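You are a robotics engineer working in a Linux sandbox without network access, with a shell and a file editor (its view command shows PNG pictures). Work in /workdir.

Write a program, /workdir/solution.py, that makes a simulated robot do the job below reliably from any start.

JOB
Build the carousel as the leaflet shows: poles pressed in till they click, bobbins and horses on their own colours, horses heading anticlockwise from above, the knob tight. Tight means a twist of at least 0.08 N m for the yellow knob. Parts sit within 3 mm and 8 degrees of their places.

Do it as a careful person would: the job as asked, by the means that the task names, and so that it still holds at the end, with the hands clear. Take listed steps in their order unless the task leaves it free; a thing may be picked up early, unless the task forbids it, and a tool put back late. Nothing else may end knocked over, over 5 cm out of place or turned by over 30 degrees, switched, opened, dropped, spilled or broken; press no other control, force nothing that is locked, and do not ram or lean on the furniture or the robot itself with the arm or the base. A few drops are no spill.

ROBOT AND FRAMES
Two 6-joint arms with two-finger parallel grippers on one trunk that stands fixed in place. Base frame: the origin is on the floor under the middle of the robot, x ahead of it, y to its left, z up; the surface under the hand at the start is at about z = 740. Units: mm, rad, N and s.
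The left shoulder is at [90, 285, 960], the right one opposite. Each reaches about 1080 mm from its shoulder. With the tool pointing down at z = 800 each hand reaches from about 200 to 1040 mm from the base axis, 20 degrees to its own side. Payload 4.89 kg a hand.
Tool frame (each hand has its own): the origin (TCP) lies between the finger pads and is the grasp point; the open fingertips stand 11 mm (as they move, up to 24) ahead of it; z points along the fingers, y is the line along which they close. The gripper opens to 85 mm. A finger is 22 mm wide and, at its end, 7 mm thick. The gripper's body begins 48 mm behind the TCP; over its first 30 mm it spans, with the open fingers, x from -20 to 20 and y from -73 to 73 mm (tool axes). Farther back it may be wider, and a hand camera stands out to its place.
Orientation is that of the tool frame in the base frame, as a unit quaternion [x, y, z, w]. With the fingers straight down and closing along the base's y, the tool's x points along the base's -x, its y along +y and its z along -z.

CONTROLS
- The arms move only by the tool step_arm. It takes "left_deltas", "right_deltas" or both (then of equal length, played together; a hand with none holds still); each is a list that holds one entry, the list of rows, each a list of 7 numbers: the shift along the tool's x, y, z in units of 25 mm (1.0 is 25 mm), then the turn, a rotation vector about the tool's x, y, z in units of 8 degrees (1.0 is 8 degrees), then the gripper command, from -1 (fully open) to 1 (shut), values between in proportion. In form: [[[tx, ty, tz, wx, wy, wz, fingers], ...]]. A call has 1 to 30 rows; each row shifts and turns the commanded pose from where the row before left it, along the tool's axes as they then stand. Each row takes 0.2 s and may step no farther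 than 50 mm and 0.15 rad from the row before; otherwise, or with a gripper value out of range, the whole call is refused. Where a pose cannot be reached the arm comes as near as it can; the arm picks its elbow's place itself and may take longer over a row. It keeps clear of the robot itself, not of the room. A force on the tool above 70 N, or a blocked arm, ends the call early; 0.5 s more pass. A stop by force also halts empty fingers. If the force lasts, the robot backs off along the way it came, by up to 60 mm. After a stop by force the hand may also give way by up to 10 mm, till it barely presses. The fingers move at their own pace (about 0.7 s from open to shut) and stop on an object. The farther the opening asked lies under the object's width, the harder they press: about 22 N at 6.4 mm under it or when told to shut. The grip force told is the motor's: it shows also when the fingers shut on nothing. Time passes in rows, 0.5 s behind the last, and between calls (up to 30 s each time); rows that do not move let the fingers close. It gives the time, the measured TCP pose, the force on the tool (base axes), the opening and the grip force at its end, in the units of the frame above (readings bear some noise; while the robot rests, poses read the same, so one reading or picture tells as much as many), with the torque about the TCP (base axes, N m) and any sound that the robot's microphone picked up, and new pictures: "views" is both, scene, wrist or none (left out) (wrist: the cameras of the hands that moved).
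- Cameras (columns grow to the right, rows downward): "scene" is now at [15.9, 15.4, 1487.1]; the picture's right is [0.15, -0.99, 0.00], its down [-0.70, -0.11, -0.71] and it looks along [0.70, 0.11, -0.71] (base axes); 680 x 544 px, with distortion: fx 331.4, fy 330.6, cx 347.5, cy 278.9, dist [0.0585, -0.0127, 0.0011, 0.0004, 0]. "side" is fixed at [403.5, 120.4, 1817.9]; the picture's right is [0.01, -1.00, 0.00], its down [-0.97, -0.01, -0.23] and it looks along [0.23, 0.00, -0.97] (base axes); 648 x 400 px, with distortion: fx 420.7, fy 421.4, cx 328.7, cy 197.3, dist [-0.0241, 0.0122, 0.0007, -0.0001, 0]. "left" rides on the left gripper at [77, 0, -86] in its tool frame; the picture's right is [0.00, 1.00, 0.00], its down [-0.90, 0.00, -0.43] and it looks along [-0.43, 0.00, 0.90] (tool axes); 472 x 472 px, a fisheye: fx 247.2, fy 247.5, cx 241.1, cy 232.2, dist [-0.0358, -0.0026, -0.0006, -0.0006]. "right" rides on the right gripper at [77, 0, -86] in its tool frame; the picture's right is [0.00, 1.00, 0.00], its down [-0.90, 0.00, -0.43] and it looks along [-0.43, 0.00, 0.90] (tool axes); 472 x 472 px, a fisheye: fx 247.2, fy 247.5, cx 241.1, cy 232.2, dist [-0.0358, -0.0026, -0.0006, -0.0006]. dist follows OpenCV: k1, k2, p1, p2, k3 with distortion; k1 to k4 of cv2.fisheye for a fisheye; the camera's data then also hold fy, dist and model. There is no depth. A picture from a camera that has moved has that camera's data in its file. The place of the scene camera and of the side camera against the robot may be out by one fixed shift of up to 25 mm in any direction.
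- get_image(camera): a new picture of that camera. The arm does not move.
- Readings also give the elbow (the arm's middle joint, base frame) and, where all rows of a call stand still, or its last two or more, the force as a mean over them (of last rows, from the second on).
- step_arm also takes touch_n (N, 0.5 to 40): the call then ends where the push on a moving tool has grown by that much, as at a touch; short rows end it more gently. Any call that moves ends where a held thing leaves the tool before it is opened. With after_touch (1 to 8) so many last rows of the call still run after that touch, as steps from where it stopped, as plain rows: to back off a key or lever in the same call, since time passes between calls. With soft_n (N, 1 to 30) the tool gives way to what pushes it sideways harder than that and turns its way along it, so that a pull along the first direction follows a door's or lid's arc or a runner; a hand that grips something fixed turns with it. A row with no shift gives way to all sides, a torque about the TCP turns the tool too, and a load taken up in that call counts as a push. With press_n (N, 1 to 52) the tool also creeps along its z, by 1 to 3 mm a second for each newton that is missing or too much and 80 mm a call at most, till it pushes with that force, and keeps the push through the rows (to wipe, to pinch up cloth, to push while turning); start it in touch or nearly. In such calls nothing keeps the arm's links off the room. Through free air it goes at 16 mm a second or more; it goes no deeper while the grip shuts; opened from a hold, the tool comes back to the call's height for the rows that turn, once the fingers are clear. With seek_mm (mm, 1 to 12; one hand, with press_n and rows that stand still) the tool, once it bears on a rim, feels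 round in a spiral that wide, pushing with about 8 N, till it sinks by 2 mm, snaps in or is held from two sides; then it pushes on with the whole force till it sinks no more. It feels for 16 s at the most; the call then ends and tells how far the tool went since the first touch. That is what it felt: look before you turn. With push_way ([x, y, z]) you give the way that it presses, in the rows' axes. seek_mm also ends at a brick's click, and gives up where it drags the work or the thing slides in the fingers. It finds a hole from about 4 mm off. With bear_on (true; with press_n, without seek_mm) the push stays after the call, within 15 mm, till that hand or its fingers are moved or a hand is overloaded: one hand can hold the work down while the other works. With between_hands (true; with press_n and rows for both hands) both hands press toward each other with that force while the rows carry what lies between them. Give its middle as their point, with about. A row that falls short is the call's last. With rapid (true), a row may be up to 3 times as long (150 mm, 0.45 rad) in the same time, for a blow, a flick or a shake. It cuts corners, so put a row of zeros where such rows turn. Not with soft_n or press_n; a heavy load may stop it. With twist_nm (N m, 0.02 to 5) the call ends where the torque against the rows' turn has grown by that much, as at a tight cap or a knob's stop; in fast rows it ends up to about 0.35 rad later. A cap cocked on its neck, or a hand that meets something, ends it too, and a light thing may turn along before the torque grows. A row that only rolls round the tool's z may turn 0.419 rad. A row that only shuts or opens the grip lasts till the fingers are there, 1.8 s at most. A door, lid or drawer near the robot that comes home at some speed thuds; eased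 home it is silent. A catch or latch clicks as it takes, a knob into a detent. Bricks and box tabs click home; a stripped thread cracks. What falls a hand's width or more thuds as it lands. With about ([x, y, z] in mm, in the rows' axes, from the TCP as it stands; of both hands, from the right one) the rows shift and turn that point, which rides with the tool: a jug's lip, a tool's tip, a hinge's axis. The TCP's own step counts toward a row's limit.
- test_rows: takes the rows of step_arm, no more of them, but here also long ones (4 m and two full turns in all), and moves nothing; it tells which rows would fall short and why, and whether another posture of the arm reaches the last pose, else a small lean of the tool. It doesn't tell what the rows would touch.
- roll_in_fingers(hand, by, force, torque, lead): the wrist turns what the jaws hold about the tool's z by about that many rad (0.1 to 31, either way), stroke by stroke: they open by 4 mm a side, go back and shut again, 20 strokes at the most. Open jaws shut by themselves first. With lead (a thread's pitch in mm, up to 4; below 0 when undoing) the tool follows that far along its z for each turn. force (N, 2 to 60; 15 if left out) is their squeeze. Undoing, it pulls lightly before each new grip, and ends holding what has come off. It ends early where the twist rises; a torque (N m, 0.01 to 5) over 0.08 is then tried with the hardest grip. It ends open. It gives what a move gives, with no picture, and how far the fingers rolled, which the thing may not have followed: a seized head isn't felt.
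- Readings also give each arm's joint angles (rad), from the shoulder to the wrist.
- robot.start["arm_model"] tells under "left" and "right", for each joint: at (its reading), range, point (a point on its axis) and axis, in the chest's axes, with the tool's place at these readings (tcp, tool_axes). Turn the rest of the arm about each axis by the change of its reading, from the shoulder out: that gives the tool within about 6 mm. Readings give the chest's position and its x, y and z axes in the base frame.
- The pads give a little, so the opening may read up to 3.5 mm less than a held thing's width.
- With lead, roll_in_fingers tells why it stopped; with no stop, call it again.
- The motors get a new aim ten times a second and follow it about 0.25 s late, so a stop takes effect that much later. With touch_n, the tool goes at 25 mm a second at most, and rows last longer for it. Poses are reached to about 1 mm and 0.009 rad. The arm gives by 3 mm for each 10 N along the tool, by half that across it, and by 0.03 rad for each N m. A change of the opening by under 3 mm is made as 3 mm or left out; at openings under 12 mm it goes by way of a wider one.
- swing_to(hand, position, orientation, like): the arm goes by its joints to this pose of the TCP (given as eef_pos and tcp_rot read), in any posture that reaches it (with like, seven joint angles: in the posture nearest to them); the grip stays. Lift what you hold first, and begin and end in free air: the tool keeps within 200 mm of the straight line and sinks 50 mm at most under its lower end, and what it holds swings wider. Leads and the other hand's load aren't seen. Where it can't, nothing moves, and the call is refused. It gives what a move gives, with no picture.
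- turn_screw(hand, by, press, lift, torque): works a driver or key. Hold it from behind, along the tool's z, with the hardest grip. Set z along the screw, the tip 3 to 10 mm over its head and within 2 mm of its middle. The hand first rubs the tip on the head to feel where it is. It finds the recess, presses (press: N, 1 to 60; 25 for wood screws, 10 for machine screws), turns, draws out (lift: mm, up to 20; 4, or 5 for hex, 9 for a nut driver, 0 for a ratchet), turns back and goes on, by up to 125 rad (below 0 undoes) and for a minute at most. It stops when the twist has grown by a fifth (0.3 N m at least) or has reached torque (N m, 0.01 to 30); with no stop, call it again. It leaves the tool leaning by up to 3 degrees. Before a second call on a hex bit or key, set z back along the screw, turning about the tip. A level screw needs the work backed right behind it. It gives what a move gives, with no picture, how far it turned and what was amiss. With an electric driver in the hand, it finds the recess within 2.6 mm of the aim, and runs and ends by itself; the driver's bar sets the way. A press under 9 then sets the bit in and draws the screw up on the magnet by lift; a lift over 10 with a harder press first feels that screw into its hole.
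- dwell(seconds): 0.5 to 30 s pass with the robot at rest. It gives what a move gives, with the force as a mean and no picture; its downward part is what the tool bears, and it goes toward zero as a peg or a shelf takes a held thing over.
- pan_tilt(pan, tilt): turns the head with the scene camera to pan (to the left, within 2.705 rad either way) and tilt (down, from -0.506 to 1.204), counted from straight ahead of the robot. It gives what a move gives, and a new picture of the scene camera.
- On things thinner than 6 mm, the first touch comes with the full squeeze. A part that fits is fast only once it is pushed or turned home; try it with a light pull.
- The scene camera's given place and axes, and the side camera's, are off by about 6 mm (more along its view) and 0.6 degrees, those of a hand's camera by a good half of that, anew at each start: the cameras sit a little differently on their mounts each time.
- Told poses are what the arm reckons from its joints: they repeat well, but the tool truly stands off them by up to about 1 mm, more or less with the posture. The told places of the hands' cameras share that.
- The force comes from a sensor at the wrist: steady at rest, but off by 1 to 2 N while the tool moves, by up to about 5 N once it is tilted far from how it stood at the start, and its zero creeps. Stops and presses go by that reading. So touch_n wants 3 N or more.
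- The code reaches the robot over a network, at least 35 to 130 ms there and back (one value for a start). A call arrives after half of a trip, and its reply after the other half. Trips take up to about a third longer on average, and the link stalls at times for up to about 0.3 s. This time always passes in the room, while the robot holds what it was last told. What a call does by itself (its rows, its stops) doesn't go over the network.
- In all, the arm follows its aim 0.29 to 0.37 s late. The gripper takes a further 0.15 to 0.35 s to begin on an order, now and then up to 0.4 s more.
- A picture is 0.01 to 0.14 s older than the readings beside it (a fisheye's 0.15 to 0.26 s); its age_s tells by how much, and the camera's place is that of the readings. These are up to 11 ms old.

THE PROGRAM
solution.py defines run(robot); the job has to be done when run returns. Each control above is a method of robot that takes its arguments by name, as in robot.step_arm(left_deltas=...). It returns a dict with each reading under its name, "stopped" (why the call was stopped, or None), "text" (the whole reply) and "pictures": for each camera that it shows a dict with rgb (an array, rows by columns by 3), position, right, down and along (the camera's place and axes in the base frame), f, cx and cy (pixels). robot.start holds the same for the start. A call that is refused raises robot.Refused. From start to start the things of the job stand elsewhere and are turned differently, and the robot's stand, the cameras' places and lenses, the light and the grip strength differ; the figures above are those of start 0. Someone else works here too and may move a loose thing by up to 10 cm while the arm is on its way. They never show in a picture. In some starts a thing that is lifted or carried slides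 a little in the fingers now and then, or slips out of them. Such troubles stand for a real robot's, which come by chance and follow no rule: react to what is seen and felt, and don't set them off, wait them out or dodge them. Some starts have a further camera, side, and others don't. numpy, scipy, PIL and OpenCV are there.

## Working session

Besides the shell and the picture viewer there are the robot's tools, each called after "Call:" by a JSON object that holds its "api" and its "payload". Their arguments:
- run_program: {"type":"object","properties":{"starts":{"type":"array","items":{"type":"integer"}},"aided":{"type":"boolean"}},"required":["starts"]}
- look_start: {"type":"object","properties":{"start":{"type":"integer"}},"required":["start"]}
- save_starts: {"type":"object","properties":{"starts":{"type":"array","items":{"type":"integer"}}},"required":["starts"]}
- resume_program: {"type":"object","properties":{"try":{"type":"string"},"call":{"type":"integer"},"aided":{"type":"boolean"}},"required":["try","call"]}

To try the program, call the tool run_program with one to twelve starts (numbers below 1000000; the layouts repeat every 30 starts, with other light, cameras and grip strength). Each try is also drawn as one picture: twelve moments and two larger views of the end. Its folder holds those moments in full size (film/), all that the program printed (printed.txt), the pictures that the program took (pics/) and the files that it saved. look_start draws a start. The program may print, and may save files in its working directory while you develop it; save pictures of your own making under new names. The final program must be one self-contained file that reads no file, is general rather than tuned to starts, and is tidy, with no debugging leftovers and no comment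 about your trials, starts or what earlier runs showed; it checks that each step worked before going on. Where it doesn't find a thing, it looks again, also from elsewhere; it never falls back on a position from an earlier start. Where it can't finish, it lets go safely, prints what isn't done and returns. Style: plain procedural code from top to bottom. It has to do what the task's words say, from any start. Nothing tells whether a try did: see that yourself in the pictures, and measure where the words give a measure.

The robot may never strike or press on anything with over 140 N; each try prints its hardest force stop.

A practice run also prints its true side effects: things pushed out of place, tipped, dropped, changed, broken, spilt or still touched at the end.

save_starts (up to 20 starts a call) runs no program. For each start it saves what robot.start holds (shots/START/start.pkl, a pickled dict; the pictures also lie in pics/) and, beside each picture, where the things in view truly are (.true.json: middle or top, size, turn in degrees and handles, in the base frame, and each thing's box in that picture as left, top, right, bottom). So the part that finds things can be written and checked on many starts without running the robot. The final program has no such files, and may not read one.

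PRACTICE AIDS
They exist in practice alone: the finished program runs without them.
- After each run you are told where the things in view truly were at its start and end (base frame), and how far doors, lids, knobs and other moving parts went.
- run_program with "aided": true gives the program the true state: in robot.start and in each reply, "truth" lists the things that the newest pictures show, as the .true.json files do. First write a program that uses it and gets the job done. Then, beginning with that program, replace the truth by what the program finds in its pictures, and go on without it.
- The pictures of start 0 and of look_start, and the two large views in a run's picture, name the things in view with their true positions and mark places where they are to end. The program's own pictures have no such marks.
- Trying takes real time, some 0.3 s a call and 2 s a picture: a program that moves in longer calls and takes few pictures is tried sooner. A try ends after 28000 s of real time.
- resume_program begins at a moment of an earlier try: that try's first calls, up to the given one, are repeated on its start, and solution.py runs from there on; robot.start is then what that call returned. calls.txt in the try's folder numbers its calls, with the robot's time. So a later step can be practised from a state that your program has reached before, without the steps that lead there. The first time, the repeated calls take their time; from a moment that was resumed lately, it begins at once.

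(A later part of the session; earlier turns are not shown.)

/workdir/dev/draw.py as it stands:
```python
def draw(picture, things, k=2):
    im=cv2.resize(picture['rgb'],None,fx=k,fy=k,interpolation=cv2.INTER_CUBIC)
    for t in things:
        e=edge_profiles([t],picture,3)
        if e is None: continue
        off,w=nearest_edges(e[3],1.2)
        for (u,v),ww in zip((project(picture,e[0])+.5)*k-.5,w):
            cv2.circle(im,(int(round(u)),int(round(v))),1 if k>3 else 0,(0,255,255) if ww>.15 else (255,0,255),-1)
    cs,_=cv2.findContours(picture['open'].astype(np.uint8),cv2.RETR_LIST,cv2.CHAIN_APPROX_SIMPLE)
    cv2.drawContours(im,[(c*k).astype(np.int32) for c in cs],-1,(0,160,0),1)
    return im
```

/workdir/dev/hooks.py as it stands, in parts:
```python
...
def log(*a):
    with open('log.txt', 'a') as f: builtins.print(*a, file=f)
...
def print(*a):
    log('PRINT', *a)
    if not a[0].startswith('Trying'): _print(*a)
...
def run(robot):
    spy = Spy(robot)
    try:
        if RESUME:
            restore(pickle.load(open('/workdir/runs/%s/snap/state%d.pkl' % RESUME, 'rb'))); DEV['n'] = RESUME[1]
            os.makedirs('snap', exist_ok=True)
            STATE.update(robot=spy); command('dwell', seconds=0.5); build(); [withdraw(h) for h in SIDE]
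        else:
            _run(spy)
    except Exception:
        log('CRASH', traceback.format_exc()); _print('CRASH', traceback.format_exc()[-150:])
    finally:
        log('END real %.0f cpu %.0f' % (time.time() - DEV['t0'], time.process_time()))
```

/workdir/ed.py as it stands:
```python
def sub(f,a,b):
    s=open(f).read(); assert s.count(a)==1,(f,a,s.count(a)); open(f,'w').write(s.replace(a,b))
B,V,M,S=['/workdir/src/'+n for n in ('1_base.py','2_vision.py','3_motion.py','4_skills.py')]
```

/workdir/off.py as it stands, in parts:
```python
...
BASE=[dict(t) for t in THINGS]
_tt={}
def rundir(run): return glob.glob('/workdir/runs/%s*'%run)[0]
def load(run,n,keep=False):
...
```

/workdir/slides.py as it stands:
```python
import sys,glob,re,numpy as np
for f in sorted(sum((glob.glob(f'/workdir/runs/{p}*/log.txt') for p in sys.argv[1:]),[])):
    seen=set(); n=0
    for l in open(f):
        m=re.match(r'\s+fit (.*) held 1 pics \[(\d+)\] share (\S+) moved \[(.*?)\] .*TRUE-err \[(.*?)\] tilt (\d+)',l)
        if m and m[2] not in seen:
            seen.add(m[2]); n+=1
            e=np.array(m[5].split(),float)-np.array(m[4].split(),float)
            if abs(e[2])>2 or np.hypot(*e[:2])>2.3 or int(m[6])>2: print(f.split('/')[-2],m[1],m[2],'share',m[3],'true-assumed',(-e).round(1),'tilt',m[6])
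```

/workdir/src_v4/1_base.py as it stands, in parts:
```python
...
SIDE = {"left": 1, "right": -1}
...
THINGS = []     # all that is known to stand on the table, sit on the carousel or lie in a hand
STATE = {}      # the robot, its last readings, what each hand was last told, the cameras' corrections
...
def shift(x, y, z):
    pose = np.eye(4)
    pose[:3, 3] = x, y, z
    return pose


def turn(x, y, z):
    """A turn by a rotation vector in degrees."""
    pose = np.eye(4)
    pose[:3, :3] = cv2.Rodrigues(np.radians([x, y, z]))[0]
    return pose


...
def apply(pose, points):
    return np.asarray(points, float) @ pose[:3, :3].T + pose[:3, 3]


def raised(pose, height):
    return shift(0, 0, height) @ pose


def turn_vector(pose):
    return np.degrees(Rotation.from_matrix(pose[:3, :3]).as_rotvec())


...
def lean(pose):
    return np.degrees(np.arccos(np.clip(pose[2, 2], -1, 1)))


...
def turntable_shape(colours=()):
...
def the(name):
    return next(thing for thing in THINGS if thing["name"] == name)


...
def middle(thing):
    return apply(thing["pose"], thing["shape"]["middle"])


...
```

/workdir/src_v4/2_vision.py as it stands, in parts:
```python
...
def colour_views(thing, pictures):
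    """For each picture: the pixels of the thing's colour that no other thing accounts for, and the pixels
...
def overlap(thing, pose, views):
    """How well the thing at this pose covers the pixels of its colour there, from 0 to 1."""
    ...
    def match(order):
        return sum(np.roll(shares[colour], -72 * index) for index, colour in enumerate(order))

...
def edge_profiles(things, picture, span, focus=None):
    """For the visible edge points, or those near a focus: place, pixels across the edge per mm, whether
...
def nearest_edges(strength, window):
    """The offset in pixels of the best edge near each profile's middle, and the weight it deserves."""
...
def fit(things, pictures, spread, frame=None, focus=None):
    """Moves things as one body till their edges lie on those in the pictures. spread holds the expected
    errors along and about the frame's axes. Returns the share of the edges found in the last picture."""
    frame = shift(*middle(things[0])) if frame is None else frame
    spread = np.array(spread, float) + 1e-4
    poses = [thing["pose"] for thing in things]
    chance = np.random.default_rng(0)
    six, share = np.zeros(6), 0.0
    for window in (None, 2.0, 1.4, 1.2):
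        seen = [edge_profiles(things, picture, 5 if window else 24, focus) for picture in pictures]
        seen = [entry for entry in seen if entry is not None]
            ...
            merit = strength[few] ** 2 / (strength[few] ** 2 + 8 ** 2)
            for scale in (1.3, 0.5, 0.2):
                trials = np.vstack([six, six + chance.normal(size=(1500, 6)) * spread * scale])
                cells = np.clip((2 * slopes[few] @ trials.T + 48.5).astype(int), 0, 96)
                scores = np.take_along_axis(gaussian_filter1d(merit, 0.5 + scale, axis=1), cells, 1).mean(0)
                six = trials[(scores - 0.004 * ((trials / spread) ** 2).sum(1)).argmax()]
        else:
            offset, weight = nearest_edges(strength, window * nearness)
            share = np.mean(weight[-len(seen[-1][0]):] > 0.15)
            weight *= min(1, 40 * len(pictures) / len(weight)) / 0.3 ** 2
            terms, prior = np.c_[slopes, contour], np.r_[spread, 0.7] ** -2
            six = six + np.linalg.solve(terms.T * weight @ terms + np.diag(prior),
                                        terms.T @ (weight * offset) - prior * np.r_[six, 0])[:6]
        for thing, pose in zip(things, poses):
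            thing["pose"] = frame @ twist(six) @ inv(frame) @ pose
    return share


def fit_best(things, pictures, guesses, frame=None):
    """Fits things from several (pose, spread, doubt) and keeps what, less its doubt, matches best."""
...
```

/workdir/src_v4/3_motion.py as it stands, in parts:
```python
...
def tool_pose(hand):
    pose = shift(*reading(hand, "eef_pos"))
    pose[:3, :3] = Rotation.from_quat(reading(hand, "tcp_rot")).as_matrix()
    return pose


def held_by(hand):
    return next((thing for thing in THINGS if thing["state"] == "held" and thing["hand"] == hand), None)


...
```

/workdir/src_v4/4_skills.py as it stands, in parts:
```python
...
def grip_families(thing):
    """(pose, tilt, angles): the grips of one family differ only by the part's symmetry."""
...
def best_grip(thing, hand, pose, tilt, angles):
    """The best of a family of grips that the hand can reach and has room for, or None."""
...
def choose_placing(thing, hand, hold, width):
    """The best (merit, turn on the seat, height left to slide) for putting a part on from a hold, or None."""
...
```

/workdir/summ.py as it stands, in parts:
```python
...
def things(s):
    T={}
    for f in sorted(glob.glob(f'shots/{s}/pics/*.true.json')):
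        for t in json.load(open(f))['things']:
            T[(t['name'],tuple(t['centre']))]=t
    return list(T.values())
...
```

```bash
cd /workdir && r=50; f=runs/022_start$r/log.txt; s=$(grep -n "^#470 " $f | cut -d: -f1); sed -n "$((s+5)),$((s+50))p" $f | cut -c1-140; echo; f=runs/022_start38/log.txt; s=$(grep -n "^#577 " $f | cut -d: -f1); sed -n "$((s)),$((s+40))p" $f | cut -c1-150
```

```text
#473 t1039 feel_down/settle l 6  [546.3  10.9 925.8] F [-0.1 -0.1 -0.6] Mz 0.060 w 20.0 g 27.9 
#474 t1040 feel_down/settle l 2  [545.3  10.8 926.4] F [ 0.8 -0.1 -0.8] Mz 0.040 w 20.0 g 28.4 
#475 t1041 feel_down/settle l 2  [545.3  10.8 926.5] F [ 0.5 -0.2 -0.6] Mz 0.060 w 20.0 g 27.5 
#476 t1042 feel_down/settle l 2  [546.4  10.9 926.5] F [ 0.5  0.4 -1. ] Mz 0.020 w 20.0 g 27.9 
#478 t1047 feel_down/lower l 29 {'touch_n': 4} [546.3  10.9 916.6] F [-0.5  0.2 -1.5] Mz 0.070 w 20.0 g 28.2 stopped in row 16 (left hand) T
#480 t1049 mount/feel_down l 1  [546.3  10.7 916.6] F [-0.2  0.5  1.3] Mz 0.030 w 20.0 g 27.2 
#482 t1051 rise/move l 2  [546.4  10.8 918.3] F [ 1.4 -0.2 -4.3] Mz 0.030 w 20.0 g 28.0 
#483 t1052 feel_down/settle l 2  [545.6  11.  919.7] F [ 0.6  0.  -2.2] Mz 0.020 w 20.0 g 27.4 
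#484 t1054 feel_down/settle l 2  [545.6  10.8 918.5] F [ 0.3 -0.1  0.7] Mz 0.030 w 20.0 g 27.8 
#485 t1055 feel_down/lower l 19 {'touch_n': 4} [545.6  11.2 916.6] F [ 0.4 -0.6 -1.3] Mz 0.040 w 20.0 g 28.1 stopped in row 6 (left hand) TO
#487 t1057 mount/feel_down l 1  [545.8  11.1 916.5] F [-0.6 -0.1  2.2] Mz 0.050 w 20.0 g 27.9 
#489 t1060 rise/move l 2  [545.6  11.1 919.1] F [ 0.8  0.3 -2.7] Mz 0.000 w 20.0 g 28.0 
#490 t1061 feel_down/settle l 2  [544.8  11.2 919.4] F [ 1.9  0.4 -1.9] Mz 0.030 w 20.0 g 28.0 
#491 t1062 feel_down/lower l 21 {'touch_n': 4} [544.7  11.2 917.5] F [ 1.5  0.4 -1.9] Mz 0.010 w 20.0 g 27.8 stopped in row 6 (left hand) TO
#493 t1064 mount/feel_down l 1  [544.9  11.2 917.6] F [0.6 0.7 1.4] Mz 0.010 w 20.0 g 27.6 
#495 t1067 rise/move l 2  [545.2  11.2 920.1] F [ 1.   0.8 -2.1] Mz 0.020 w 20.0 g 28.0 
#496 t1068 feel_down/settle l 2  [545.1  11.2 920.1] F [ 1.3  0.9 -1.9] Mz 0.000 w 20.0 g 27.7 
#497 t1069 feel_down/settle l 2  [545.3  12.2 919.9] F [ 0.5  0.  -1.5] Mz 0.040 w 20.0 g 27.7 
#498 t1071 feel_down/lower l 21 {'touch_n': 4} [545.5  12.1 917.3] F [ 0.4  0.3 -0.8] Mz 0.060 w 20.0 g 27.7 stopped in row 7 (left hand) TO
#500 t1073 mount/feel_down l 1  [545.7  12.1 917.1] F [-0.1  0.3  2.4] Mz 0.040 w 20.0 g 28.0 
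#502 t1075 rise/move l 2  [545.8  12.  920. ] F [-0.6  0.5 -1.9] Mz 0.070 w 20.0 g 27.5 
#503 t1076 feel_down/settle l 2  [545.9  10.1 919.9] F [-0.3  1.2 -1.7] Mz 0.060 w 20.0 g 27.9 
#504 t1078 feel_down/lower l 21 {'touch_n': 4} [545.8  10.7 917. ] F [ 0.   0.7 -1. ] Mz 0.080 w 20.0 g 28.0 stopped in row 7 (left hand) TO
#506 t1080 mount/feel_down l 1  [545.9  10.7 917. ] F [-0.3  0.8  1.1] Mz 0.070 w 20.0 g 27.7 
#508 t1082 rise/move l 2  [545.9  10.4 920. ] F [-0.4  0.3 -2.1] Mz 0.040 w 20.0 g 28.3 
#509 t1083 feel_down/settle l 2  [544.4  10.5 919.5] F [ 1.9  0.3 -2.6] Mz 0.060 w 20.0 g 27.6 
#510 t1084 feel_down/settle l 2  [544.4  10.5 919.5] F [ 1.5  0.1 -2.5] Mz 0.070 w 20.0 g 28.3 
#511 t1086 feel_down/settle l 2  [544.9  11.  920.8] F [ 0.7 -0.6 -2.4] Mz 0.050 w 20.0 g 27.6 
#512 t1088 feel_down/lower l 22 {'touch_n': 4} [545.4  11.1 917.5] F [ 0.7  0.3 -0.9] Mz 0.040 w 20.0 g 27.5 stopped in row 6 (left hand) TO
#514 t1089 mount/feel_down l 1  [545.5  11.1 917.5] F [-0.2  0.1  1.2] Mz 0.080 w 20.0 g 27.9 
#516 t1092 rise/move l 2  [545.5  11.2 920.2] F [ 0.2  1.1 -1.2] Mz 0.020 w 20.0 g 27.6 
#517 t1093 feel_down/settle l 2  [545.5  11.3 920. ] F [ 0.   0.9 -1.6] Mz 0.040 w 20.0 g 27.5 
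#518 t1094 feel_down/settle l 2  [546.4  11.3 919.8] F [-1.   0.7 -1.1] Mz 0.070 w 20.0 g 27.8 
#519 t1096 feel_down/lower l 21 {'touch_n': 4} [546.3  11.7 916.7] F [-1.1  0.9 -1.6] Mz 0.060 w 20.0 g 27.6 stopped in row 9 (left hand) TO
#521 t1098 mount/feel_down l 1  [546.3  11.7 916.7] F [-1.2  1.3  0.7] Mz 0.050 w 20.0 g 28.1 
#523 t1100 rise/move l 2  [546.3  11.6 919.9] F [-0.4  0.  -1.9] Mz 0.030 w 20.0 g 27.8 
#524 t1101 feel_down/settle l 2  [546.3  11.7 919.6] F [-0.3  0.  -2. ] Mz 0.020 w 20.0 g 28.2 
#525 t1102 feel_down/settle l 2  [545.4  12.6 919.2] F [ 0.1 -0.4 -0.9] Mz 0.050 w 20.0 g 28.0 
#526 t1104 feel_down/settle l 2  [545.3  11.5 920.2] F [ 0.   0.9 -2.2] Mz 0.040 w 20.0 g 27.3 
#527 t1105 feel_down/settle l 2  [546.4  12.3 920.1] F [-0.9 -0.4 -2.2] Mz 0.030 w 20.0 g 27.8 
#528 t1107 feel_down/lower l 21 {'touch_n': 4} [545.9  12.6 917. ] F [-0.1  0.7 -1.5] Mz 0.020 w 20.0 g 28.0 stopped in row 7 (left hand) TO
#530 t1109 mount/feel_down l 1  [546.   12.6 916.8] F [-0.7  0.9  1.8] Mz 0.020 w 20.0 g 27.3 
#532 t1111 feel_down/lower l 17 {'touch_n': 4} [545.8  12.5 916.1] F [-0.5  0.8 -1.2] Mz 0.060 w 20.0 g 27.8 stopped in row 4 (left hand) TO
#534 t1113 mount/feel_down l 1  [545.8  12.4 915.9] F [-0.8  0.6  2.1] Mz 0.020 w 20.0 g 27.6 
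#536 t1115 rise/move l 2  [546.5  12.3 916.8] F [ 1.5  0.5 -5.8] Mz 0.050 w 20.0 g 27.6 
#537 t1116 feel_down/settle l 2  [544.6  13.2 918.4] F [ 0.8  0.5 -2.8] Mz 0.070 w 20.0 g 27.1 

#577 t1206 travel/move l 22  [ 847.5 -122.4  955.4] F [0.3 0.7 0.8] Mz 0.010 w 20.0 g 45.2 
   fit purple horse held 1 pics [579] share 0.43 moved [-0.1 -0.1  0.6] [ 0.4 -0.2 -0.2] at [ 848.9 -128.9  913.8] lean 0.3 
   fit purple horse held 1 pics [579] share 0.53 moved [-0.8  3.9  2.9] [-0.3  0.   0.4] at [ 848.2 -125.2  916.1] lean 0.5 
   fit purple horse held 1 pics [579] share 0.43 moved [-0.1 -0.1  0.6] [ 0.4 -0.2 -0.2] at [ 848.9 -128.9  913.8] lean 0.3 
   fit purple horse held 1 pics [579] share 0.53 moved [-0.8  3.9  2.9] [-0.3  0.   0.4] at [ 848.2 -125.2  916.1] lean 0.5 
   fit purple horse held 1 pics [579] share 0.41 moved [-0.7  7.1  5.8] [6.8 1.6 0.3] at [ 852.3 -140.6  918.8] lean 29.1 
   fit purple horse held 1 pics [579] share 0.36 moved [0.1 4.1 4.8] [1.6 0.5 0.3] at [ 852.8 -142.4  917.1] lean 28.4 
   fit purple horse held 1 pics [579] share 0.46 moved [-1.4  1.6 -6.3] [3.5 1.1 0.1] at [ 850.3 -140.7  903.8] lean 20.4 
   fit purple horse held 1 pics [579] share 0.48 moved [-1.4  4.7 -3.9] [ 5.1  1.4 -0. ] at [ 849.3 -133.2  904.6] lean 12.8 
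   fit purple horse held 1 pics [579] share 0.41 moved [-0.9  4.6  0.5] [ 5.4  0.9 -0.3] at [ 849.2 -129.4  908.1] lean 6.6 
   fit purple horse held 1 pics [579] share 0.33 moved [-0.3  3.1 -4.2] [5.7 1.3 0.1] at [ 848.8 -126.9  902.9] lean 0.3 
   fit purple horse held 1 pics [579] share 0.36 moved [-0.3  4.2 -2.9] [6.4 1.3 0.2] at [ 848.  -121.6  904.2] lean 6.5 
   fit purple horse held 1 pics [579] share 0.53 moved [-0.8  5.6  0.4] [6.1 1.2 0. ] at [ 846.7 -116.5  907.9] lean 12.2 
   fit purple horse held 1 pics [579] share 0.54 moved [ 0.2  0.7 -0. ] [ 6.2  0.9 -0.2] at [ 847.  -117.5  908.2] lean 18.2 
   fit purple horse held 1 pics [579] share 0.65 moved [-1.   5.1  2.5] [ 5.   0.7 -0.2] at [ 845.1 -110.1  911.8] lean 23.0 
   fit purple horse held 1 pics [579] share 0.72 moved [-0.6  3.2  1.2] [ 0.1 -0.4 -0.3] at [ 845.3 -110.7  911.1] lean 24.0 
   fit purple horse held 1 pics [579] share 0.57 moved [ 0.5 -1.3 -2.7] [-2.3 -0.6 -0.3] at [ 845.8 -112.8  908.4] lean 27.5 
   fit purple horse held 1 pics [579] share 0.61 moved [ 0.8 -1.3  6.4] [-2.8 -0.4  0.2] at [ 845.2 -109.7  919.4] lean 33.1 
   fit turntable mounted 16 pics [579] share 0.79 moved [-0.2 -0.1 -0.2] [ 0.  -0.   0.2] at [785.4 -91.  759.3] lean 0.0 
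   fitF turntable mounted 16 pics [579] share 1.00 moved [-0.2  0.3 -0.1] [-0. -0.  0.] at [785.2 -90.7 759.2] lean 0.0 
#580 t1210 travel/move l 6  [852.8 -68.2 944.8] F [0.2 0.7 0.7] Mz 0.030 w 20.0 g 45.2 
   fit purple horse held 1 pics [582] share 0.51 moved [ 0.  -0.  -0.3] [ 1.  -0.  -0.5] at [854.2 -74.8 902.4] lean 1.2 
   fit purple horse held 1 pics [582] share 0.53 moved [ 0.2  0.8 -0.6] [ 2.1  0.4 -0.2] at [854.1 -73.5 902. ] lean 2.2 
   fit turntable mounted 16 pics [579, 582] share 0.64 moved [ 0.5 -0.2 -0. ] [ 0.  -0.   0.7] at [785.7 -90.9 759.5] lean 0.0 
   fitF turntable mounted 16 pics [579, 582] share 1.00 moved [-0.4 -0.4  0. ] [ 0. -0. -0.] at [785.3 -91.3 759.5] lean 0.0 
#583 t1213 feel_down/settle l 5  [852.5 -67.6 933.4] F [ 2.   1.2 12.8] Mz 0.000 w 20.0 g 45.0 
#584 t1215 feel_down/settle l 3  [852.5 -68.4 932.1] F [ 3.4  0.5 22.1] Mz 0.030 w 20.0 g 44.9 
#585 t1216 feel_down/settle l 3  [851.9 -67.9 930.1] F [ 4.4 -1.1 29.7] Mz 0.020 w 20.0 g 44.7 
#586 t1217 feel_down/settle l 2  [850.8 -68.2 926.3] F [ 3.1 -1.7 31.5] Mz 0.000 w 20.0 g 44.7 
#588 t1225 feel_down/lower l 30 {'touch_n': 4} [850.9 -70.9 901.6] F [-0.8 -0.1  3. ] Mz 0.050 w 20.0 g 44.8 stopped in row 30 (left hand) TOUCH
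#590 t1227 mount/feel_down l 1  [850.7 -70.  901.8] F [-0.2 -0.9  4.7] Mz 0.040 w 20.0 g 45.2 
#592 t1229 feel_down/lower l 10 {'touch_n': 8} [851.2 -70.6 900.1] F [-0.2  0.8  0. ] Mz 0.040 w 20.0 g 45.0 stopped in row 3 (left hand) TOUCH
#594 t1231 mount/feel_down l 1  [851.3 -70.5 898.8] F [-0.1  0.8  0.5] Mz 0.040 w 20.0 g 44.6 
#596 t1233 feel_down/lower l 9 {'touch_n': 8} [851.8 -69.9 893.5] F [0.6 1.2 1.8] Mz 0.020 w 20.0 g 44.7 stopped in row 4 (left hand) TOUCH
#598 t1235 mount/feel_down l 1  [851.6 -69.4 893.5] F [1.4 1.2 4.3] Mz 0.030 w 20.0 g 44.5 
#600 t1237 feel_down/lower l 8 {'touch_n': 8} [851.8 -69.5 893.3] F [0.4 1.7 2.7] Mz 0.010 w 20.0 g 44.5 stopped in row 3 (left hand) TOUCH
#602 t1239 mount/feel_down l 1  [851.4 -69.6 893.5] F [0.6 2.1 4.2] Mz 0.050 w 20.0 g 44.0 
#604 t1242 feel_down/lower l 8 {'touch_n': 8} [851.4 -69.3 893.3] F [0.8 0.7 3.2] Mz 0.040 w 20.0 g 44.2 stopped in row 3 (left hand) TOUCH
#606 t1244 mount/feel_down l 1  [851.7 -69.4 893.3] F [0.8 1.1 4.4] Mz 0.040 w 20.0 g 44.8 
#608 t1246 feel_down/lower l 8 {'touch_n': 8} [851.4 -69.6 893.3] F [0.4 1.9 3.9] Mz 0.050 w 20.0 g 44.3 stopped in row 3 (left hand) TOUCH
#610 t1248 mount/feel_down l 1  [851.6 -69.4 893.3] F [0.8 1.2 5.1] Mz 0.040 w 20.0 g 44.9 
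```

```bash
cd /workdir && python3 slides.py 009 01 020 021 | awk '{k=$1 $2 $3; if (c[k]++<1) print}' | cut -c1-120
```

```text
010_start3 red bobbin 296 share 0.83 true-assumed [-1.1  3.1  3. ] tilt 2
010_start3 green bobbin 350 share 0.77 true-assumed [-1.7  1.2  2.9] tilt 1
010_start3 purple bobbin 414 share 0.87 true-assumed [ 0.3 -2.3  2.5] tilt 1
014_start2 pole 122 share 0.94 true-assumed [-0.2  0.8  4.1] tilt 0
014_start2 pole 125 share 0.98 true-assumed [-0.6  0.7  4. ] tilt 0
014_start2 pole 161 share 0.98 true-assumed [-0.2  0.9  4.9] tilt 0
014_start2 pole 164 share 0.93 true-assumed [-0.7  0.4  5.1] tilt 0
014_start2 red bobbin 300 share 0.88 true-assumed [0.5 0.1 3.5] tilt 0
014_start2 purple bobbin 380 share 0.80 true-assumed [0.2 0.5 2.4] tilt 1
014_start2 yellow bobbin 405 share 0.94 true-assumed [-0.8  0.2  3.8] tilt 0
014_start2 canopy 573 share 0.93 true-assumed [-0.1  0.2  2.5] tilt 0
014_start2 canopy 576 share 0.95 true-assumed [-0.7  0.5  3.3] tilt 0
014_start9 pole 130 share 0.96 true-assumed [0.3 0.4 2.1] tilt 1
014_start9 yellow bobbin 401 share 0.78 true-assumed [0.5 0.5 3.6] tilt 0
015_start9 yellow horse 567 share 0.52 true-assumed [-0.4 -0.1 -3.6] tilt 2
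016_start21 pole 176 share 0.97 true-assumed [ 1.5 -1.8  0.5] tilt 1
016_start21 green bobbin 396 share 0.90 true-assumed [ 2.1 -1.1  0.3] tilt 1
016_start21 green horse 573 share 0.90 true-assumed [-0.2  0.8  4.2] tilt 3
016_start21 orange horse 606 share 0.83 true-assumed [-1.8 -1.7  1.2] tilt 0
019_start0 pole 129 share 0.90 true-assumed [-0.9 -1.4 -7.6] tilt 2
019_start0 pole 132 share 0.90 true-assumed [ 2.6 -1.2 -7.8] tilt 1
019_start0 pole 257 share 1.00 true-assumed [ 1.7  0.1 -7.4] tilt 1
019_start0 pole 260 share 1.00 true-assumed [ 3.7 -1.2 -5.7] tilt 1
019_start0 red horse 634 share 0.69 true-assumed [-1.2  0.1  2.2] tilt 0
019_start2 column 137 share 0.82 true-assumed [1.3 0.1 0.4] tilt 180
019_start2 column 140 share 0.79 true-assumed [ 1.  -0.4  0.7] tilt 180
019_start2 green horse 557 share 0.86 true-assumed [ 0.9 -0.6  2.2] tilt 1
020_start4 pole 207 share 0.82 true-assumed [-0.5  0.1  2.2] tilt 1
020_start4 red bobbin 415 share 0.96 true-assumed [-0.4  0.3  0.8] tilt 180
020_start4 purple horse 695 share 0.56 true-assumed [-0.6  2.9  1.2] tilt 3
020_start6 yellow horse 722 share 0.72 true-assumed [-2.4  1.4  1. ] tilt 1
020_start7 turntable 66 share 0.58 true-assumed [-0.6 -0.2 -3. ] tilt 1
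021_start10 green bobbin 347 share 0.76 true-assumed [-0.9 -0.   2.6] tilt 1
021_start19 orange bobbin 369 share 0.94 true-assumed [-1.9 -0.1  2.1] tilt 1
021_start19 purple horse 540 share 0.50 true-assumed [-1.8 -1.2 -8.1] tilt 5
021_start3 pole 169 share 0.76 true-assumed [-0.2 -1.   0.9] tilt 180
021_start3 pole 172 share 0.93 true-assumed [ 0.1 -2.1 -0. ] tilt 180
021_start3 red bobbin 363 share 0.93 true-assumed [-0.3  2.7  1.3] tilt 2
021_start3 yellow horse 642 share 0.92 true-assumed [1.2 2.1 0.4] tilt 1
021_start5 purple bobbin 436 share 0.81 true-assumed [ 0.7  2.5 -1.1] tilt 1
021_start5 yellow horse 645 share 0.29 true-assumed [ -7.8  -4.6 -13.5] tilt 0
```

```bash
cd /workdir && cat > t8.py <<'E'
from off import *
def first_held(run):
    out=[];new=False
    for l in open(rundir(run)+'/log.txt'):
        if 'pick/lower' in l: new=True
        m=re.match(r'\s+fit (.*) held 1 pics \[(\d+)\]',l)
        if m and new: out.append(int(m[2])); new=False
    return out
if __name__=='__main__':
  R={}
  for run in sorted(os.listdir('runs')):
    if run[:3] not in sys.argv[1:]: continue
    for n in first_held(run):
        p=load(run,n); t=held_by(p['camera'])
        if t['kind']=='pole': continue
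        v=colour_views(t,[p]); b=t['pose']; tool=tool_pose(t['hand'])
        o=overlap(t,b,v)
        zs=np.arange(-16,9,1); os_=[overlap(t,raised(b,z),v) for z in zs]
        R.setdefault(t['kind'],[]).append((o,max(os_),zs[np.argmax(os_)],run,n,t['colour'],round(180-lean(t['hold']))))
  for k,L in R.items():
    a=np.array([x[:3] for x in L],float)
    print(k,len(L),'iou',np.percentile(a[:,0],[5,25,50,75,95]),'gain',np.percentile(a[:,1]-a[:,0],[50,75,90]),'dz',np.percentile(a[:,2],[5,25,50,75,95]))
    for x in sorted(L,key=lambda x:x[0]-x[1])[:9 if k in('horse','bobbin') else 3]: print('   %.2f %.2f %d'%x[:3],*x[3:])
E
python3 t8.py 020 021 022
```

```text
turntable 21 iou [0.75 0.79 0.82 0.84 0.86] gain [0. 0. 0.] dz [0. 0. 0. 1. 1.]
   0.82 0.83 1 022_start44 64 wood 41
   0.82 0.82 1 022_start46 63 wood 41
   0.83 0.83 1 022_start45 64 wood 41
column 21 iou [0.71 0.87 0.91 0.94 0.95] gain [0.   0.01 0.03] dz [-16.  -1.   0.   0.   1.]
   0.55 0.60 -16 021_start5 97 teal 0
   0.79 0.84 -16 022_start45 106 teal 0
   0.71 0.74 -16 021_start7 106 teal 0
bobbin 88 iou [0.49 0.78 0.86 0.92 0.93] gain [0.   0.01 0.03] dz [-11.65  -1.     0.     1.     1.65]
   0.65 0.78 -16 022_start38 435 yellow 0
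   0.79 0.85 3 021_start10 347 green 0
   0.56 0.61 -15 022_start38 349 green 0
   0.37 0.41 -14 022_start42 314 red 0
   0.80 0.84 2 022_start48 426 purple 20
   0.81 0.84 -11 022_start50 438 yellow 0
   0.84 0.87 -7 021_start5 436 purple 45
   0.90 0.93 1 021_start19 366 orange 20
   0.87 0.90 1 020_start8 321 red 0
horse 96 iou [0.16 0.69 0.79 0.86 0.91] gain [0.01 0.02 0.03] dz [-14.   -5.   -0.5   1.    2. ]
   0.63 0.78 -16 022_start38 579 purple 28
   0.65 0.80 -7 022_start53 457 red 28
   0.66 0.78 -9 022_start50 469 red 28
   0.63 0.74 -13 022_start38 495 green 0
   0.60 0.69 -14 022_start53 732 yellow 28
   0.66 0.73 -7 021_start19 540 purple 28
   0.84 0.91 -9 022_start46 548 purple 28
   0.80 0.84 -3 022_start46 678 yellow 28
   0.86 0.89 -10 020_start4 718 purple 28
canopy 17 iou [0.66 0.69 0.71 0.72 0.74] gain [0. 0. 0.] dz [-0.2  0.   0.   1.   2.4]
   0.66 0.67 2 022_start38 901 red 0
   0.66 0.66 4 021_start9 692 red 0
   0.69 0.69 2 021_start3 689 red 0
knob 19 iou [0.79 0.83 0.86 0.9  0.94] gain [0.01 0.03 0.04] dz [-1.1 -0.5  1.   2.   3. ]
   0.79 0.87 3 022_start45 662 yellow 0
   0.84 0.88 3 022_start50 804 yellow 0
   0.91 0.95 -2 022_start47 689 yellow 0
```

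```bash
cd /workdir && cat > t9.py <<'E'
from t8 import *
def tshare(t,p):
    seen=edge_profiles([t],p,5)
    if seen is None: return 0,0
    points,slopes,contour,strength=seen
    near=np.clip(norm(slopes,axis=1)/1.4,1,2.5)
    off,w=nearest_edges(strength,1.2*near)
    y=tool_pose(t['hand'])[:3,1]
    k=1-(slopes@y/norm(slopes,axis=1))**2
    return np.mean(w>.15),np.average(w>.15,weights=k)
R={}
for run in sorted(os.listdir('runs')):
    if run[:3] not in sys.argv[1:]: continue
    for n in first_held(run):
        p=load(run,n); t=held_by(p['camera'])
        b=t['pose']; tool=tool_pose(t['hand']); pads=tool@shift(0,0,12)
        fit([t],[p],[0.7, 0.6, 0.5, 0.2, 0.5, 0.4],pads)
        s,ts=tshare(t,p)
        R.setdefault(t['kind'],[]).append((s,ts,run,n,t['colour'],round(180-lean(t['hold'])),'head' if t['hold'][0,0]>0 else 'tail'))
for k,L in R.items():
    a=np.array([x[:2] for x in L],float)
    print(k,len(L),'share',np.percentile(a[:,0],[5,25,50,75,95]),'trans',np.percentile(a[:,1],[5,25,50,75,95]))
    for x in sorted(L,key=lambda x:x[1])[:{'horse':22,'bobbin':8}.get(k,3)]: print('   %.2f %.2f'%x[:2],*x[2:])
E
python3 t9.py 020 021 022
```

```text
turntable 21 share [0.82 0.85 0.88 0.89 0.91] trans [0.82 0.84 0.87 0.89 0.91]
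   0.80 0.81 021_start3 67 wood 41 head
   0.82 0.82 020_start3 64 wood 41 tail
   0.83 0.82 022_start42 63 wood 41 tail
column 21 share [0.7  0.76 0.82 0.89 0.94] trans [0.74 0.78 0.84 0.86 0.9 ]
   0.71 0.72 022_start52 94 teal 0 tail
   0.81 0.74 022_start46 95 teal 40 tail
   0.82 0.76 022_start48 95 teal 40 tail
pole 100 share [0.81 0.93 0.98 1.   1.  ] trans [0.88 1.   1.   1.   1.  ]
   0.59 0.07 022_start48 199 white 0 tail
   0.81 0.49 021_start19 277 white 0 tail
   0.87 0.82 022_start38 245 white 0 tail
bobbin 88 share [0.79 0.86 0.93 0.96 1.  ] trans [0.81 0.9  0.94 0.98 1.  ]
   0.71 0.71 021_start3 394 green 40 tail
   0.78 0.79 022_start52 343 green 40 head
   0.81 0.80 022_start53 307 red 0 tail
   0.73 0.81 021_start10 347 green 0 tail
   0.83 0.81 020_start4 415 red 45 head
   0.80 0.81 020_start8 352 green 40 tail
   0.88 0.83 022_start53 426 yellow 0 tail
   0.78 0.85 022_start42 314 red 0 tail
horse 96 share [0.63 0.82 0.86 0.9  0.93] trans [0.34 0.68 0.76 0.82 0.89]
   0.30 0.18 021_start5 645 yellow 28 tail
   0.43 0.20 022_start38 579 purple 28 head
   0.55 0.23 021_start19 540 purple 28 tail
   0.49 0.26 022_start38 495 green 0 tail
   0.63 0.33 022_start50 469 red 28 tail
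   0.63 0.35 022_start53 732 yellow 28 tail
   0.74 0.52 022_start45 517 orange 28 head
   0.81 0.59 021_start19 485 green 28 head
   0.80 0.59 022_start53 611 red 28 head
   0.81 0.59 021_start5 549 green 28 head
   0.76 0.62 022_start46 548 purple 28 head
   0.81 0.62 022_start44 539 green 28 head
   0.82 0.62 022_start48 623 purple 28 head
   0.84 0.62 022_start42 531 green 28 head
   0.82 0.62 021_start5 613 purple 28 head
   0.81 0.63 021_start10 617 purple 28 head
   0.81 0.65 022_start46 647 purple 28 head
   0.82 0.66 020_start4 718 purple 28 tail
   0.79 0.66 022_start45 456 red 28 head
   0.83 0.67 022_start46 518 orange 28 head
   0.86 0.67 022_start53 671 orange 28 head
   0.83 0.67 022_start45 551 purple 28 head
canopy 17 share [0.94 0.97 0.98 0.98 1.  ] trans [0.92 0.96 0.97 0.99 1.  ]
   0.91 0.86 022_start48 701 red 0 tail
   0.95 0.93 022_start52 622 red 0 tail
   0.95 0.93 021_start9 692 red 0 tail
knob 19 share [0.92 0.97 0.98 1.   1.  ] trans [0.97 1.   1.   1.   1.  ]
   0.97 0.96 022_start44 753 yellow 20 tail
   0.96 0.97 022_start50 804 yellow 0 tail
   0.98 1.00 022_start52 656 yellow 0 tail
```

```bash
cd /workdir && python3 - <<'E'
from ed import *
sub(V,'''            share = np.mean(weight[-len(seen[-1][0]):] > 0.15)
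''','''            last = np.s_[-len(seen[-1][0]):]
            sideways = slopes[last, 1] ** 2 / (slopes[last, :3] ** 2).sum(1)
            share = np.average(weight[last] > 0.15, weights=1.02 - sideways * (things[0]["state"] == "held"))
''')
sub(V,'''    errors along and about the frame's axes. Returns the share of the edges found in the last picture."""''',
'''    errors along and about the frame's axes. Returns the share of the edges found in the last picture;
    of a held part, the edges along the fingers don't count, since no slide moves them."""''')
E
cat > t9.py <<'E'
from t8 import *
rows=[]
for run in sorted(os.listdir('runs')):
    if run[:3] not in sys.argv[2:]: continue
    for n in first_held(run):
        p=load(run,n); t=held_by(p['camera'])
        if t['kind']!=sys.argv[1]: continue
        b=t['pose']; tool=tool_pose(t['hand']); pads=tool@shift(0,0,12); m0=middle(t)
        s0=fit([t],[p],[0.7, 0.6, 0.5, 0.2, 0.5, 0.4],pads)
        wide=[2, 0.6, 3, 0.2, 3, 0.4]
        s1=fit_best([t],[p],[(raised(b,z),[1.5,.6,3,.2,1.5,.4],0) for z in (-3,-8,-13)],pads); d1=(inv(b)@t['pose'])
        s2=fit_best([t],[p],[(pads @ turn(0, a, 0) @ inv(pads) @ raised(b, -6),wide,0) for a in range(-36,37,6)],pads) if s0<.72 else 0; d2=(inv(b)@t['pose'])
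        f=lambda d:'x%5.1f z%5.1f a%5.1f'%(*(apply(d,[0,0,25])-[0,0,25])[[0,2]],turn_vector(d)[1])
        tr=[x for x in p['truth'] if x['name']==t['name']]
        tt=' TRUE %s %s'%(b[:3,:3].T@(tr[0]['centre']-m0),tr[0]['tilt']) if tr else ''
        rows.append((max(s1,s2)-s0,'%s %d %s %d %s: %.2f | %.2f %s | %.2f %s'%(run,n,t['colour'],180-lean(t['hold']),'head' if t['hold'][0,0]>0 else 'tail',s0,s1,f(d1),s2,f(d2))+tt))
for r in sorted(rows)[::-1][:26]: print(r[1])
E
python3 t9.py horse 020 021 022
```

```text
022_start38 495 green 0 tail: 0.30 | 0.88 x -2.3 z-12.5 a -0.7 | 0.93 x -2.3 z-12.6 a -0.5
022_start53 732 yellow 27 tail: 0.36 | 0.73 x  0.9 z -6.8 a -2.5 | 0.97 x  0.8 z -6.6 a -4.1
021_start19 540 purple 28 tail: 0.21 | 0.75 x  1.1 z -6.3 a -2.8 | 0.81 x -2.9 z -3.7 a 11.3 TRUE [ 2.1   0.35 -8.08] 5
022_start50 469 red 28 tail: 0.29 | 0.76 x  0.3 z -7.4 a -0.5 | 0.87 x  2.7 z -9.7 a  4.0
021_start5 645 yellow 28 tail: 0.19 | 0.68 x -6.1 z-16.0 a -0.3 | 0.53 x -0.6 z -3.3 a 29.9 TRUE [ -8.98  -0.7  -13.49] 0
022_start38 579 purple 28 head: 0.23 | 0.40 x  3.9 z  2.9 a  0.3 | 0.62 x  8.5 z -4.2 a-24.0
022_start53 457 red 27 head: 0.64 | 0.54 x -2.6 z-10.3 a  2.9 | 0.95 x -0.6 z -9.5 a 12.0
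022_start53 611 red 28 head: 0.60 | 0.87 x -3.3 z -4.4 a  1.1 | 0.87 x -2.9 z -4.1 a  1.3
020_start4 718 purple 28 tail: 0.69 | 0.80 x  0.2 z -2.9 a  2.1 | 0.92 x  1.0 z -1.0 a -1.7 TRUE [-0.98  0.56  0.79] 0
022_start46 548 purple 27 head: 0.62 | 0.80 x  3.0 z -1.2 a  4.0 | 0.85 x  6.8 z  2.2 a  7.8
021_start19 621 yellow 28 tail: 0.72 | 0.85 x -0.2 z -1.7 a  2.0 | 0.92 x  0.2 z  1.6 a -2.6 TRUE [0.31 0.12 1.55] 1
022_start53 671 orange 28 head: 0.66 | 0.70 x  4.2 z  3.4 a  1.9 | 0.85 x -2.3 z -2.3 a -6.0
022_start42 559 orange 28 head: 0.71 | 0.86 x  0.7 z  0.5 a -0.8 | 0.88 x  0.4 z -1.3 a  1.8
022_start38 820 purple 27 head: 0.71 | 0.78 x  2.1 z  0.1 a  2.8 | 0.86 x  0.6 z -1.3 a  6.0
022_start52 548 purple 27 head: 0.78 | 0.91 x -2.0 z  2.6 a -2.1 | 0.00 x -2.0 z  2.6 a -2.1
022_start46 518 orange 27 head: 0.68 | 0.68 x  2.7 z  2.3 a  0.8 | 0.81 x -0.7 z -0.5 a -2.5
021_start19 485 green 28 head: 0.60 | 0.63 x  1.7 z  1.7 a  0.3 | 0.72 x -1.7 z -1.2 a -3.0 TRUE [0.38 0.55 0.44] 1
022_start45 456 red 28 head: 0.69 | 0.76 x -0.9 z -0.7 a -1.7 | 0.80 x -3.1 z -2.6 a -3.1
022_start47 541 orange 27 tail: 0.78 | 0.90 x  0.0 z -2.0 a  1.8 | 0.00 x  0.0 z -2.0 a  1.8
021_start10 504 green 28 tail: 0.73 | 0.84 x  0.2 z -2.2 a  1.5 | 0.00 x  0.2 z -2.2 a  1.5 TRUE [-0.2   0.06  0.89] 1
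021_start5 613 purple 28 head: 0.63 | 0.68 x  2.1 z  2.2 a  0.8 | 0.74 x  2.2 z  2.3 a  1.0 TRUE [ 0.95  0.22 -0.45] 1
021_start5 549 green 28 head: 0.60 | 0.71 x  1.0 z  0.9 a -1.3 | 0.67 x -1.8 z -2.8 a-12.8 TRUE [0.73 0.44 0.95] 0
021_start19 513 orange 28 tail: 0.87 | 0.97 x  0.5 z -0.4 a  0.6 | 0.00 x  0.5 z -0.4 a  0.6 TRUE [-0.35  0.03  1.39] 0
020_start4 567 red 27 head: 0.82 | 0.92 x -1.1 z -0.5 a  1.6 | 0.00 x -1.1 z -0.5 a  1.6 TRUE [-0.   -0.12  0.78] 0
020_start4 749 yellow 27 tail: 0.75 | 0.85 x  0.7 z  0.2 a -2.8 | 0.00 x  0.7 z  0.2 a -2.8 TRUE [-1.06  0.25  1.47] 0
021_start9 519 red 27 tail: 0.76 | 0.86 x  0.5 z -0.8 a  1.5 | 0.00 x  0.5 z -0.8 a  1.5 TRUE [-1.    0.27  0.83] 0
```

```bash
cd /workdir && cat > t10.py <<'E'
from off import *
import collections
def loadstate(run,n):
    d=pickle.load(open(rundir(run)+'/snap/state%d.pkl'%n,'rb'))
    for t,b,l in zip(THINGS,BASE,d['things']):
        t.clear(); t['shape']=b['shape']; t.update(l)
        if 'sockets' in t:
            k=tuple(t['sockets'])
            if k not in _tt: _tt[k]=turntable_shape(k)
            t['shape']=_tt[k]
    STATE.update(d['state'])
from off import _tt
def installs(run):
    seen=set()
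    for l in open(rundir(run)+'/log.txt'):
        m=re.match(r'===== (.*) call (\d+)',l)
        if m and m[1] not in seen: seen.add(m[1]); yield m[1],int(m[2])
if __name__=='__main__':
  for run in sorted(os.listdir('runs')):
    if run[:3] not in sys.argv[1:]: continue
    out=[]
    for name,n in installs(run):
        if 'horse' not in name: continue
        loadstate(run,n); t=the(name); best={0:(-99,),180:(-99,)}
        for fam,h in itertools.product(grip_families(t),SIDE):
            g=best_grip(t,h,*fam); pl=g and choose_placing(t,h,g['hold'],g['width'])
            if pl: best[fam[2][0]]=max(best[fam[2][0]],(round(g['merit']+pl[0]),fam[1],pl[2]))
        out.append('%s/%s'%(best[0],best[180]))
    print(run,' '.join(out).replace(', ',','))
E
python3 t10.py 022; python3 - <<'E'
import glob,re,collections
C=collections.Counter()
for f in glob.glob('/workdir/runs/02*/log.txt'):
    for sec in open(f).read().split('=====')[1:]:
        n=sec.count('mount/feel_down')
        if 'feel_down/' in sec: C[(sec.split(' call')[0].split()[-1],n,'did not go on' in sec)]+=1
print(sorted(C.items()))
E
```

```text
022_start38 (9,28,30)/(9,-28,30) (-99,)/(-99,) (-99,)/(13,28,18) (16,-28,9)/(17,28,9) (17,28,6)/(18,-28,6)
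022_start42 (14,28,27)/(12,-28,27) (11,-28,24)/(11,28,24) (14,28,18)/(16,28,15) (9,-28,12)/(18,-28,12) (15,28,6)/(14,-28,6)
022_start44 (-99,)/(13,28,30) (-99,)/(-99,) (-99,)/(-99,) (-99,)/(-99,) (16,-28,6)/(18,-28,6)
022_start45 (11,28,30)/(12,28,27) (14,-28,21)/(12,28,21) (15,-28,18)/(16,28,18) (17,-28,9)/(19,28,9) (19,28,6)/(15,-28,6)
022_start46 (11,28,27)/(10,-28,27) (14,28,24)/(13,-28,24) (-99,)/(17,28,18) (16,28,12)/(18,28,12) (20,28,6)/(18,28,6)
022_start47 (10,28,30)/(-99,) (13,-28,21)/(-99,) (15,-28,18)/(12,-28,18) (17,-28,9)/(15,28,9) (20,28,6)/(19,-28,6)
022_start48 (10,28,27)/(7,-28,27) (-99,)/(-99,) (15,-28,15)/(15,28,15) (12,-28,12)/(17,28,12) (16,28,6)/(2,-28,6)
022_start50 (5,28,27)/(3,-28,27) (10,-28,24)/(13,-28,24) (15,28,18)/(13,-28,18) (18,-28,12)/(16,28,12) (16,-28,6)/(17,28,6)
022_start52 (12,28,27)/(13,-28,27) (12,-28,24)/(12,-28,24) (17,28,18)/(15,-28,18) (15,-28,12)/(17,-28,12) (19,28,6)/(20,-28,6)
022_start53 (12,-28,27)/(13,28,27) (13,28,21)/(10,-28,21) (-99,)/(11,28,18) (15,28,12)/(18,-28,12) (20,28,6)/(19,-28,6)
[(('bobbin', 0, False), 81), (('bobbin', 1, False), 5), (('bobbin', 3, False), 2), (('canopy', 0, False), 15), (('canopy', 1, False), 2), (('column', 0, False), 19), (('column', 1, False), 2), (('horse', 0, False), 81), (('horse', 1, False), 2), (('horse', 2, False), 1), (('horse', 7, False), 1), (('horse', 16, False), 1), (('horse', 16, True), 4), (('knob', 0, False), 11), (('knob', 1, False), 6), (('pole', 0, False), 96), (('pole', 1, False), 2), (('turntable', 0, False), 17), (('turntable', 1, False), 4)]
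```

```bash
cd /workdir && f=runs/022_start38/log.txt; sed -n "672,694p" $f | cut -c1-150; grep -n "rack" $f | tail -4 | cut -c1-200; sed -n "822,862p" $f | grep -v "fit purple horse held" | cut -c1-150
```

```text
#624 t1262 feel_down/lower l 8 {'touch_n': 8} [851.9 -69.8 892.8] F [0.  1.5 3.4] Mz 0.050 w 20.0 g 44.6 stopped in row 3 (left hand) TOUCH
#626 t1264 mount/feel_down l 1  [851.3 -69.5 893. ] F [0.9 1.6 6. ] Mz 0.040 w 20.0 g 44.2 
#628 t1266 feel_down/lower l 8 {'touch_n': 8} [851.9 -69.8 892.8] F [0.3 1.5 3. ] Mz 0.030 w 20.0 g 44.4 stopped in row 3 (left hand) TOUCH
#630 t1268 mount/feel_down l 1  [851.3 -69.4 893. ] F [1.5 1.4 5.5] Mz -0.010 w 20.0 g 44.7 
#632 t1271 feel_down/lower l 8 {'touch_n': 8} [852.1 -69.6 892.7] F [0.1 0.8 3.3] Mz 0.040 w 20.0 g 44.5 stopped in row 3 (left hand) TOUCH
#634 t1272 mount/feel_down l 1  [852.  -69.9 892.8] F [1.  1.7 6.5] Mz 0.030 w 20.0 g 44.6 
#636 t1275 feel_down/lower l 8 {'touch_n': 8} [851.8 -69.7 892.8] F [0.6 1.1 3.2] Mz 0.000 w 20.0 g 44.9 stopped in row 3 (left hand) TOUCH
#638 t1277 mount/feel_down l 1  [851.9 -69.9 892.9] F [0.9 2.  5.6] Mz 0.030 w 20.0 g 44.9 
#640 t1279 feel_down/lower l 8 {'touch_n': 8} [851.7 -69.8 892.9] F [0.4 1.2 3.8] Mz 0.020 w 20.0 g 44.6 stopped in row 3 (left hand) TOUCH
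#642 t1281 mount/feel_down l 1  [852.1 -69.5 892.7] F [1.2 1.5 5.5] Mz 0.010 w 20.0 g 44.8 
#644 t1283 feel_down/lower l 8 {'touch_n': 8} [851.7 -69.7 892.8] F [0.5 0.6 4.4] Mz 0.040 w 20.0 g 44.3 stopped in row 3 (left hand) TOUCH
#646 t1285 mount/feel_down l 1  [851.8 -69.5 892.8] F [1.3 1.2 5.9] Mz 0.020 w 20.0 g 44.9 
#648 t1287 feel_down/lower l 8 {'touch_n': 8} [851.7 -69.4 892.7] F [0.3 0.5 2.7] Mz 0.040 w 20.0 g 44.7 stopped in row 3 (left hand) TOUCH
#650 t1289 mount/feel_down l 1  [851.5 -69.4 892.9] F [1.7 1.2 6. ] Mz 0.000 w 20.0 g 44.7 
#652 t1294 rise/move l 14  [850.6 -70.5 942.2] F [0.2 0.9 0. ] Mz 0.000 w 20.0 g 44.3 
   grip purple horse (True,) ('left', 'tilt 28', 'gap', 20, 'merit 16.5', 'roll 82') dt 0.4
#653 t1301 travel/move l 30  [704.8  95.1 795.8] F [0.1 0.5 0.3] Mz 0.030 w 20.0 g 45.0 
#654 t1302 travel/move l 3  [680.2  95.  799.8] F [0.  0.8 0.7] Mz 0.050 w 20.0 g 44.9 
   search rack 0.00 [ 736.2 -480.3  739.9] lean 0  dt 0.0
PRINT Trying again: not where it was: rack.
#657 t1310 travel/move l 30  [ 629.2 -311.3  798.7] F [-0.2  1.3  0.2] Mz 0.070 w 20.0 g 44.2 
#658 t1312 travel/move l 7  [ 647.7 -379.   832.6] F [-0.4  1.3  0.2] Mz 0.070 w 20.0 g 44.5 
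#661 t1316 travel/move l 7  [ 647.9 -350.9  862.7] F [-0.2  0.9  0.6] Mz 0.060 w 20.0 g 44.6 
691:PRINT Trying again: not where it was: rack.
695:   search rack 0.95 [ 737.7 -483.3  740. ] lean 0  dt 0.3
698:   search rack 0.96 [ 737.7 -483.3  740. ] lean 0  dt 0.2
699:   fit rack loose 1 pics [666, 669] share 0.99 moved [0.5 1.4 0. ] [-0.  -0.  -0.3] at [ 738.2 -481.9  740. ] lean 0.0 
#790 t1474 feel_down/settle l 2  [847.2 -57.6 893.6] F [-1.   0.3  0.8] Mz 0.060 w 20.0 g 44.8 
#791 t1475 feel_down/settle l 2  [847.8 -56.8 893.3] F [-1.9 -0.3  0. ] Mz 0.060 w 20.0 g 45.4 
#792 t1478 rise/move l 13  [848.8 -56.9 945. ] F [-0.8  0.7 -0.3] Mz 0.070 w 20.0 g 44.8 
   grip purple horse (True,) ('left', 'tilt 28', 'gap', 20, 'merit 18.5', 'roll 47') dt 0.3
#793 t1486 travel/move l 30  [702.1  97.6 794.8] F [-0.5  1.2  0.3] Mz 0.010 w 20.0 g 44.6 
#794 t1487 travel/move l 3  [677.6  96.6 798.5] F [-0.3  0.8  0.3] Mz 0.040 w 20.0 g 44.9 
#797 t1490 set_down/settle l 3  [677.6  95.9 791.4] F [-0.4  1.5  0.4] Mz 0.020 w 20.0 g 44.8 
#798 t1491 set_down/settle l 2  [676.6  96.  790.3] F [-0.4  1.1  0.6] Mz 0.040 w 20.0 g 44.6 
#799 t1496 set_down/lower l 20 {'touch_n': 3.5} [676.9  95.7 774.6] F [-0.7  1.1  0. ] Mz 0.050 w 20.0 g 44.4 
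#800 t1497 release/set_fingers l 2  [676.9  95.7 774.7] F [-0.6  1.6  0.4] Mz 0.020 w 28.8 g 0.1 
#801 t1498 rise/move l 4  [676.6  95.8 819.3] F [-0.6  1.  -0.1] Mz 0.030 w 28.8 g 0.1 
PRINT Trying again: the purple horse did not go on.
===== purple horse call 801 real 1679
   grip purple horse (True,) ('left', 'tilt 28', 'gap', 20, 'merit 18.5', 'roll 47') dt 0.4
#802 t1500 pick/set_fingers l 2  [676.4  95.5 819.3] F [-0.8  1.   0.3] Mz 0.030 w 40.0 g 0.1 
#803 t1503 travel/move l 8  [703.5  26.3 842.6] F [-0.6  1.4 -0.2] Mz 0.010 w 40.0 g 0.1 
   fit purple horse loose 1 pics [805] share 0.49 moved [ 0.2  2.2 -0. ] [ 0.  -0.   2.5] at [680.3  90.3 740. ] lean 0.0 
   fit purple horse loose 1 pics [805] share 0.88 moved [-0.6 -0.9  0.4] [0.  0.  0.7] at [671.1 105.5 740.4] lean 0.0 
PRINT Trying again: the purple horse is not quite where it was.
===== purple horse call 805 real 1683
   grip purple horse (True,) ('left', 'tilt 28', 'gap', 20, 'merit 18.5', 'roll 48') dt 0.4
#806 t1506 travel/move l 4  [694.6  44.  842.9] F [-0.5  0.8  0.8] Mz 0.050 w 40.0 g 0.0 
   fit purple horse loose 1 pics [808] share 0.94 moved [-0.2  0.5  0.6] [ 0.  -0.  -0.2] at [670.8 106.  740.9] lean 0.0 
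   fit purple horse loose 1 pics [808] share 0.94 moved [-0.2  0.5  0.6] [ 0.  -0.  -0.2] at [670.8 106.  740.9] lean 0.0 
```

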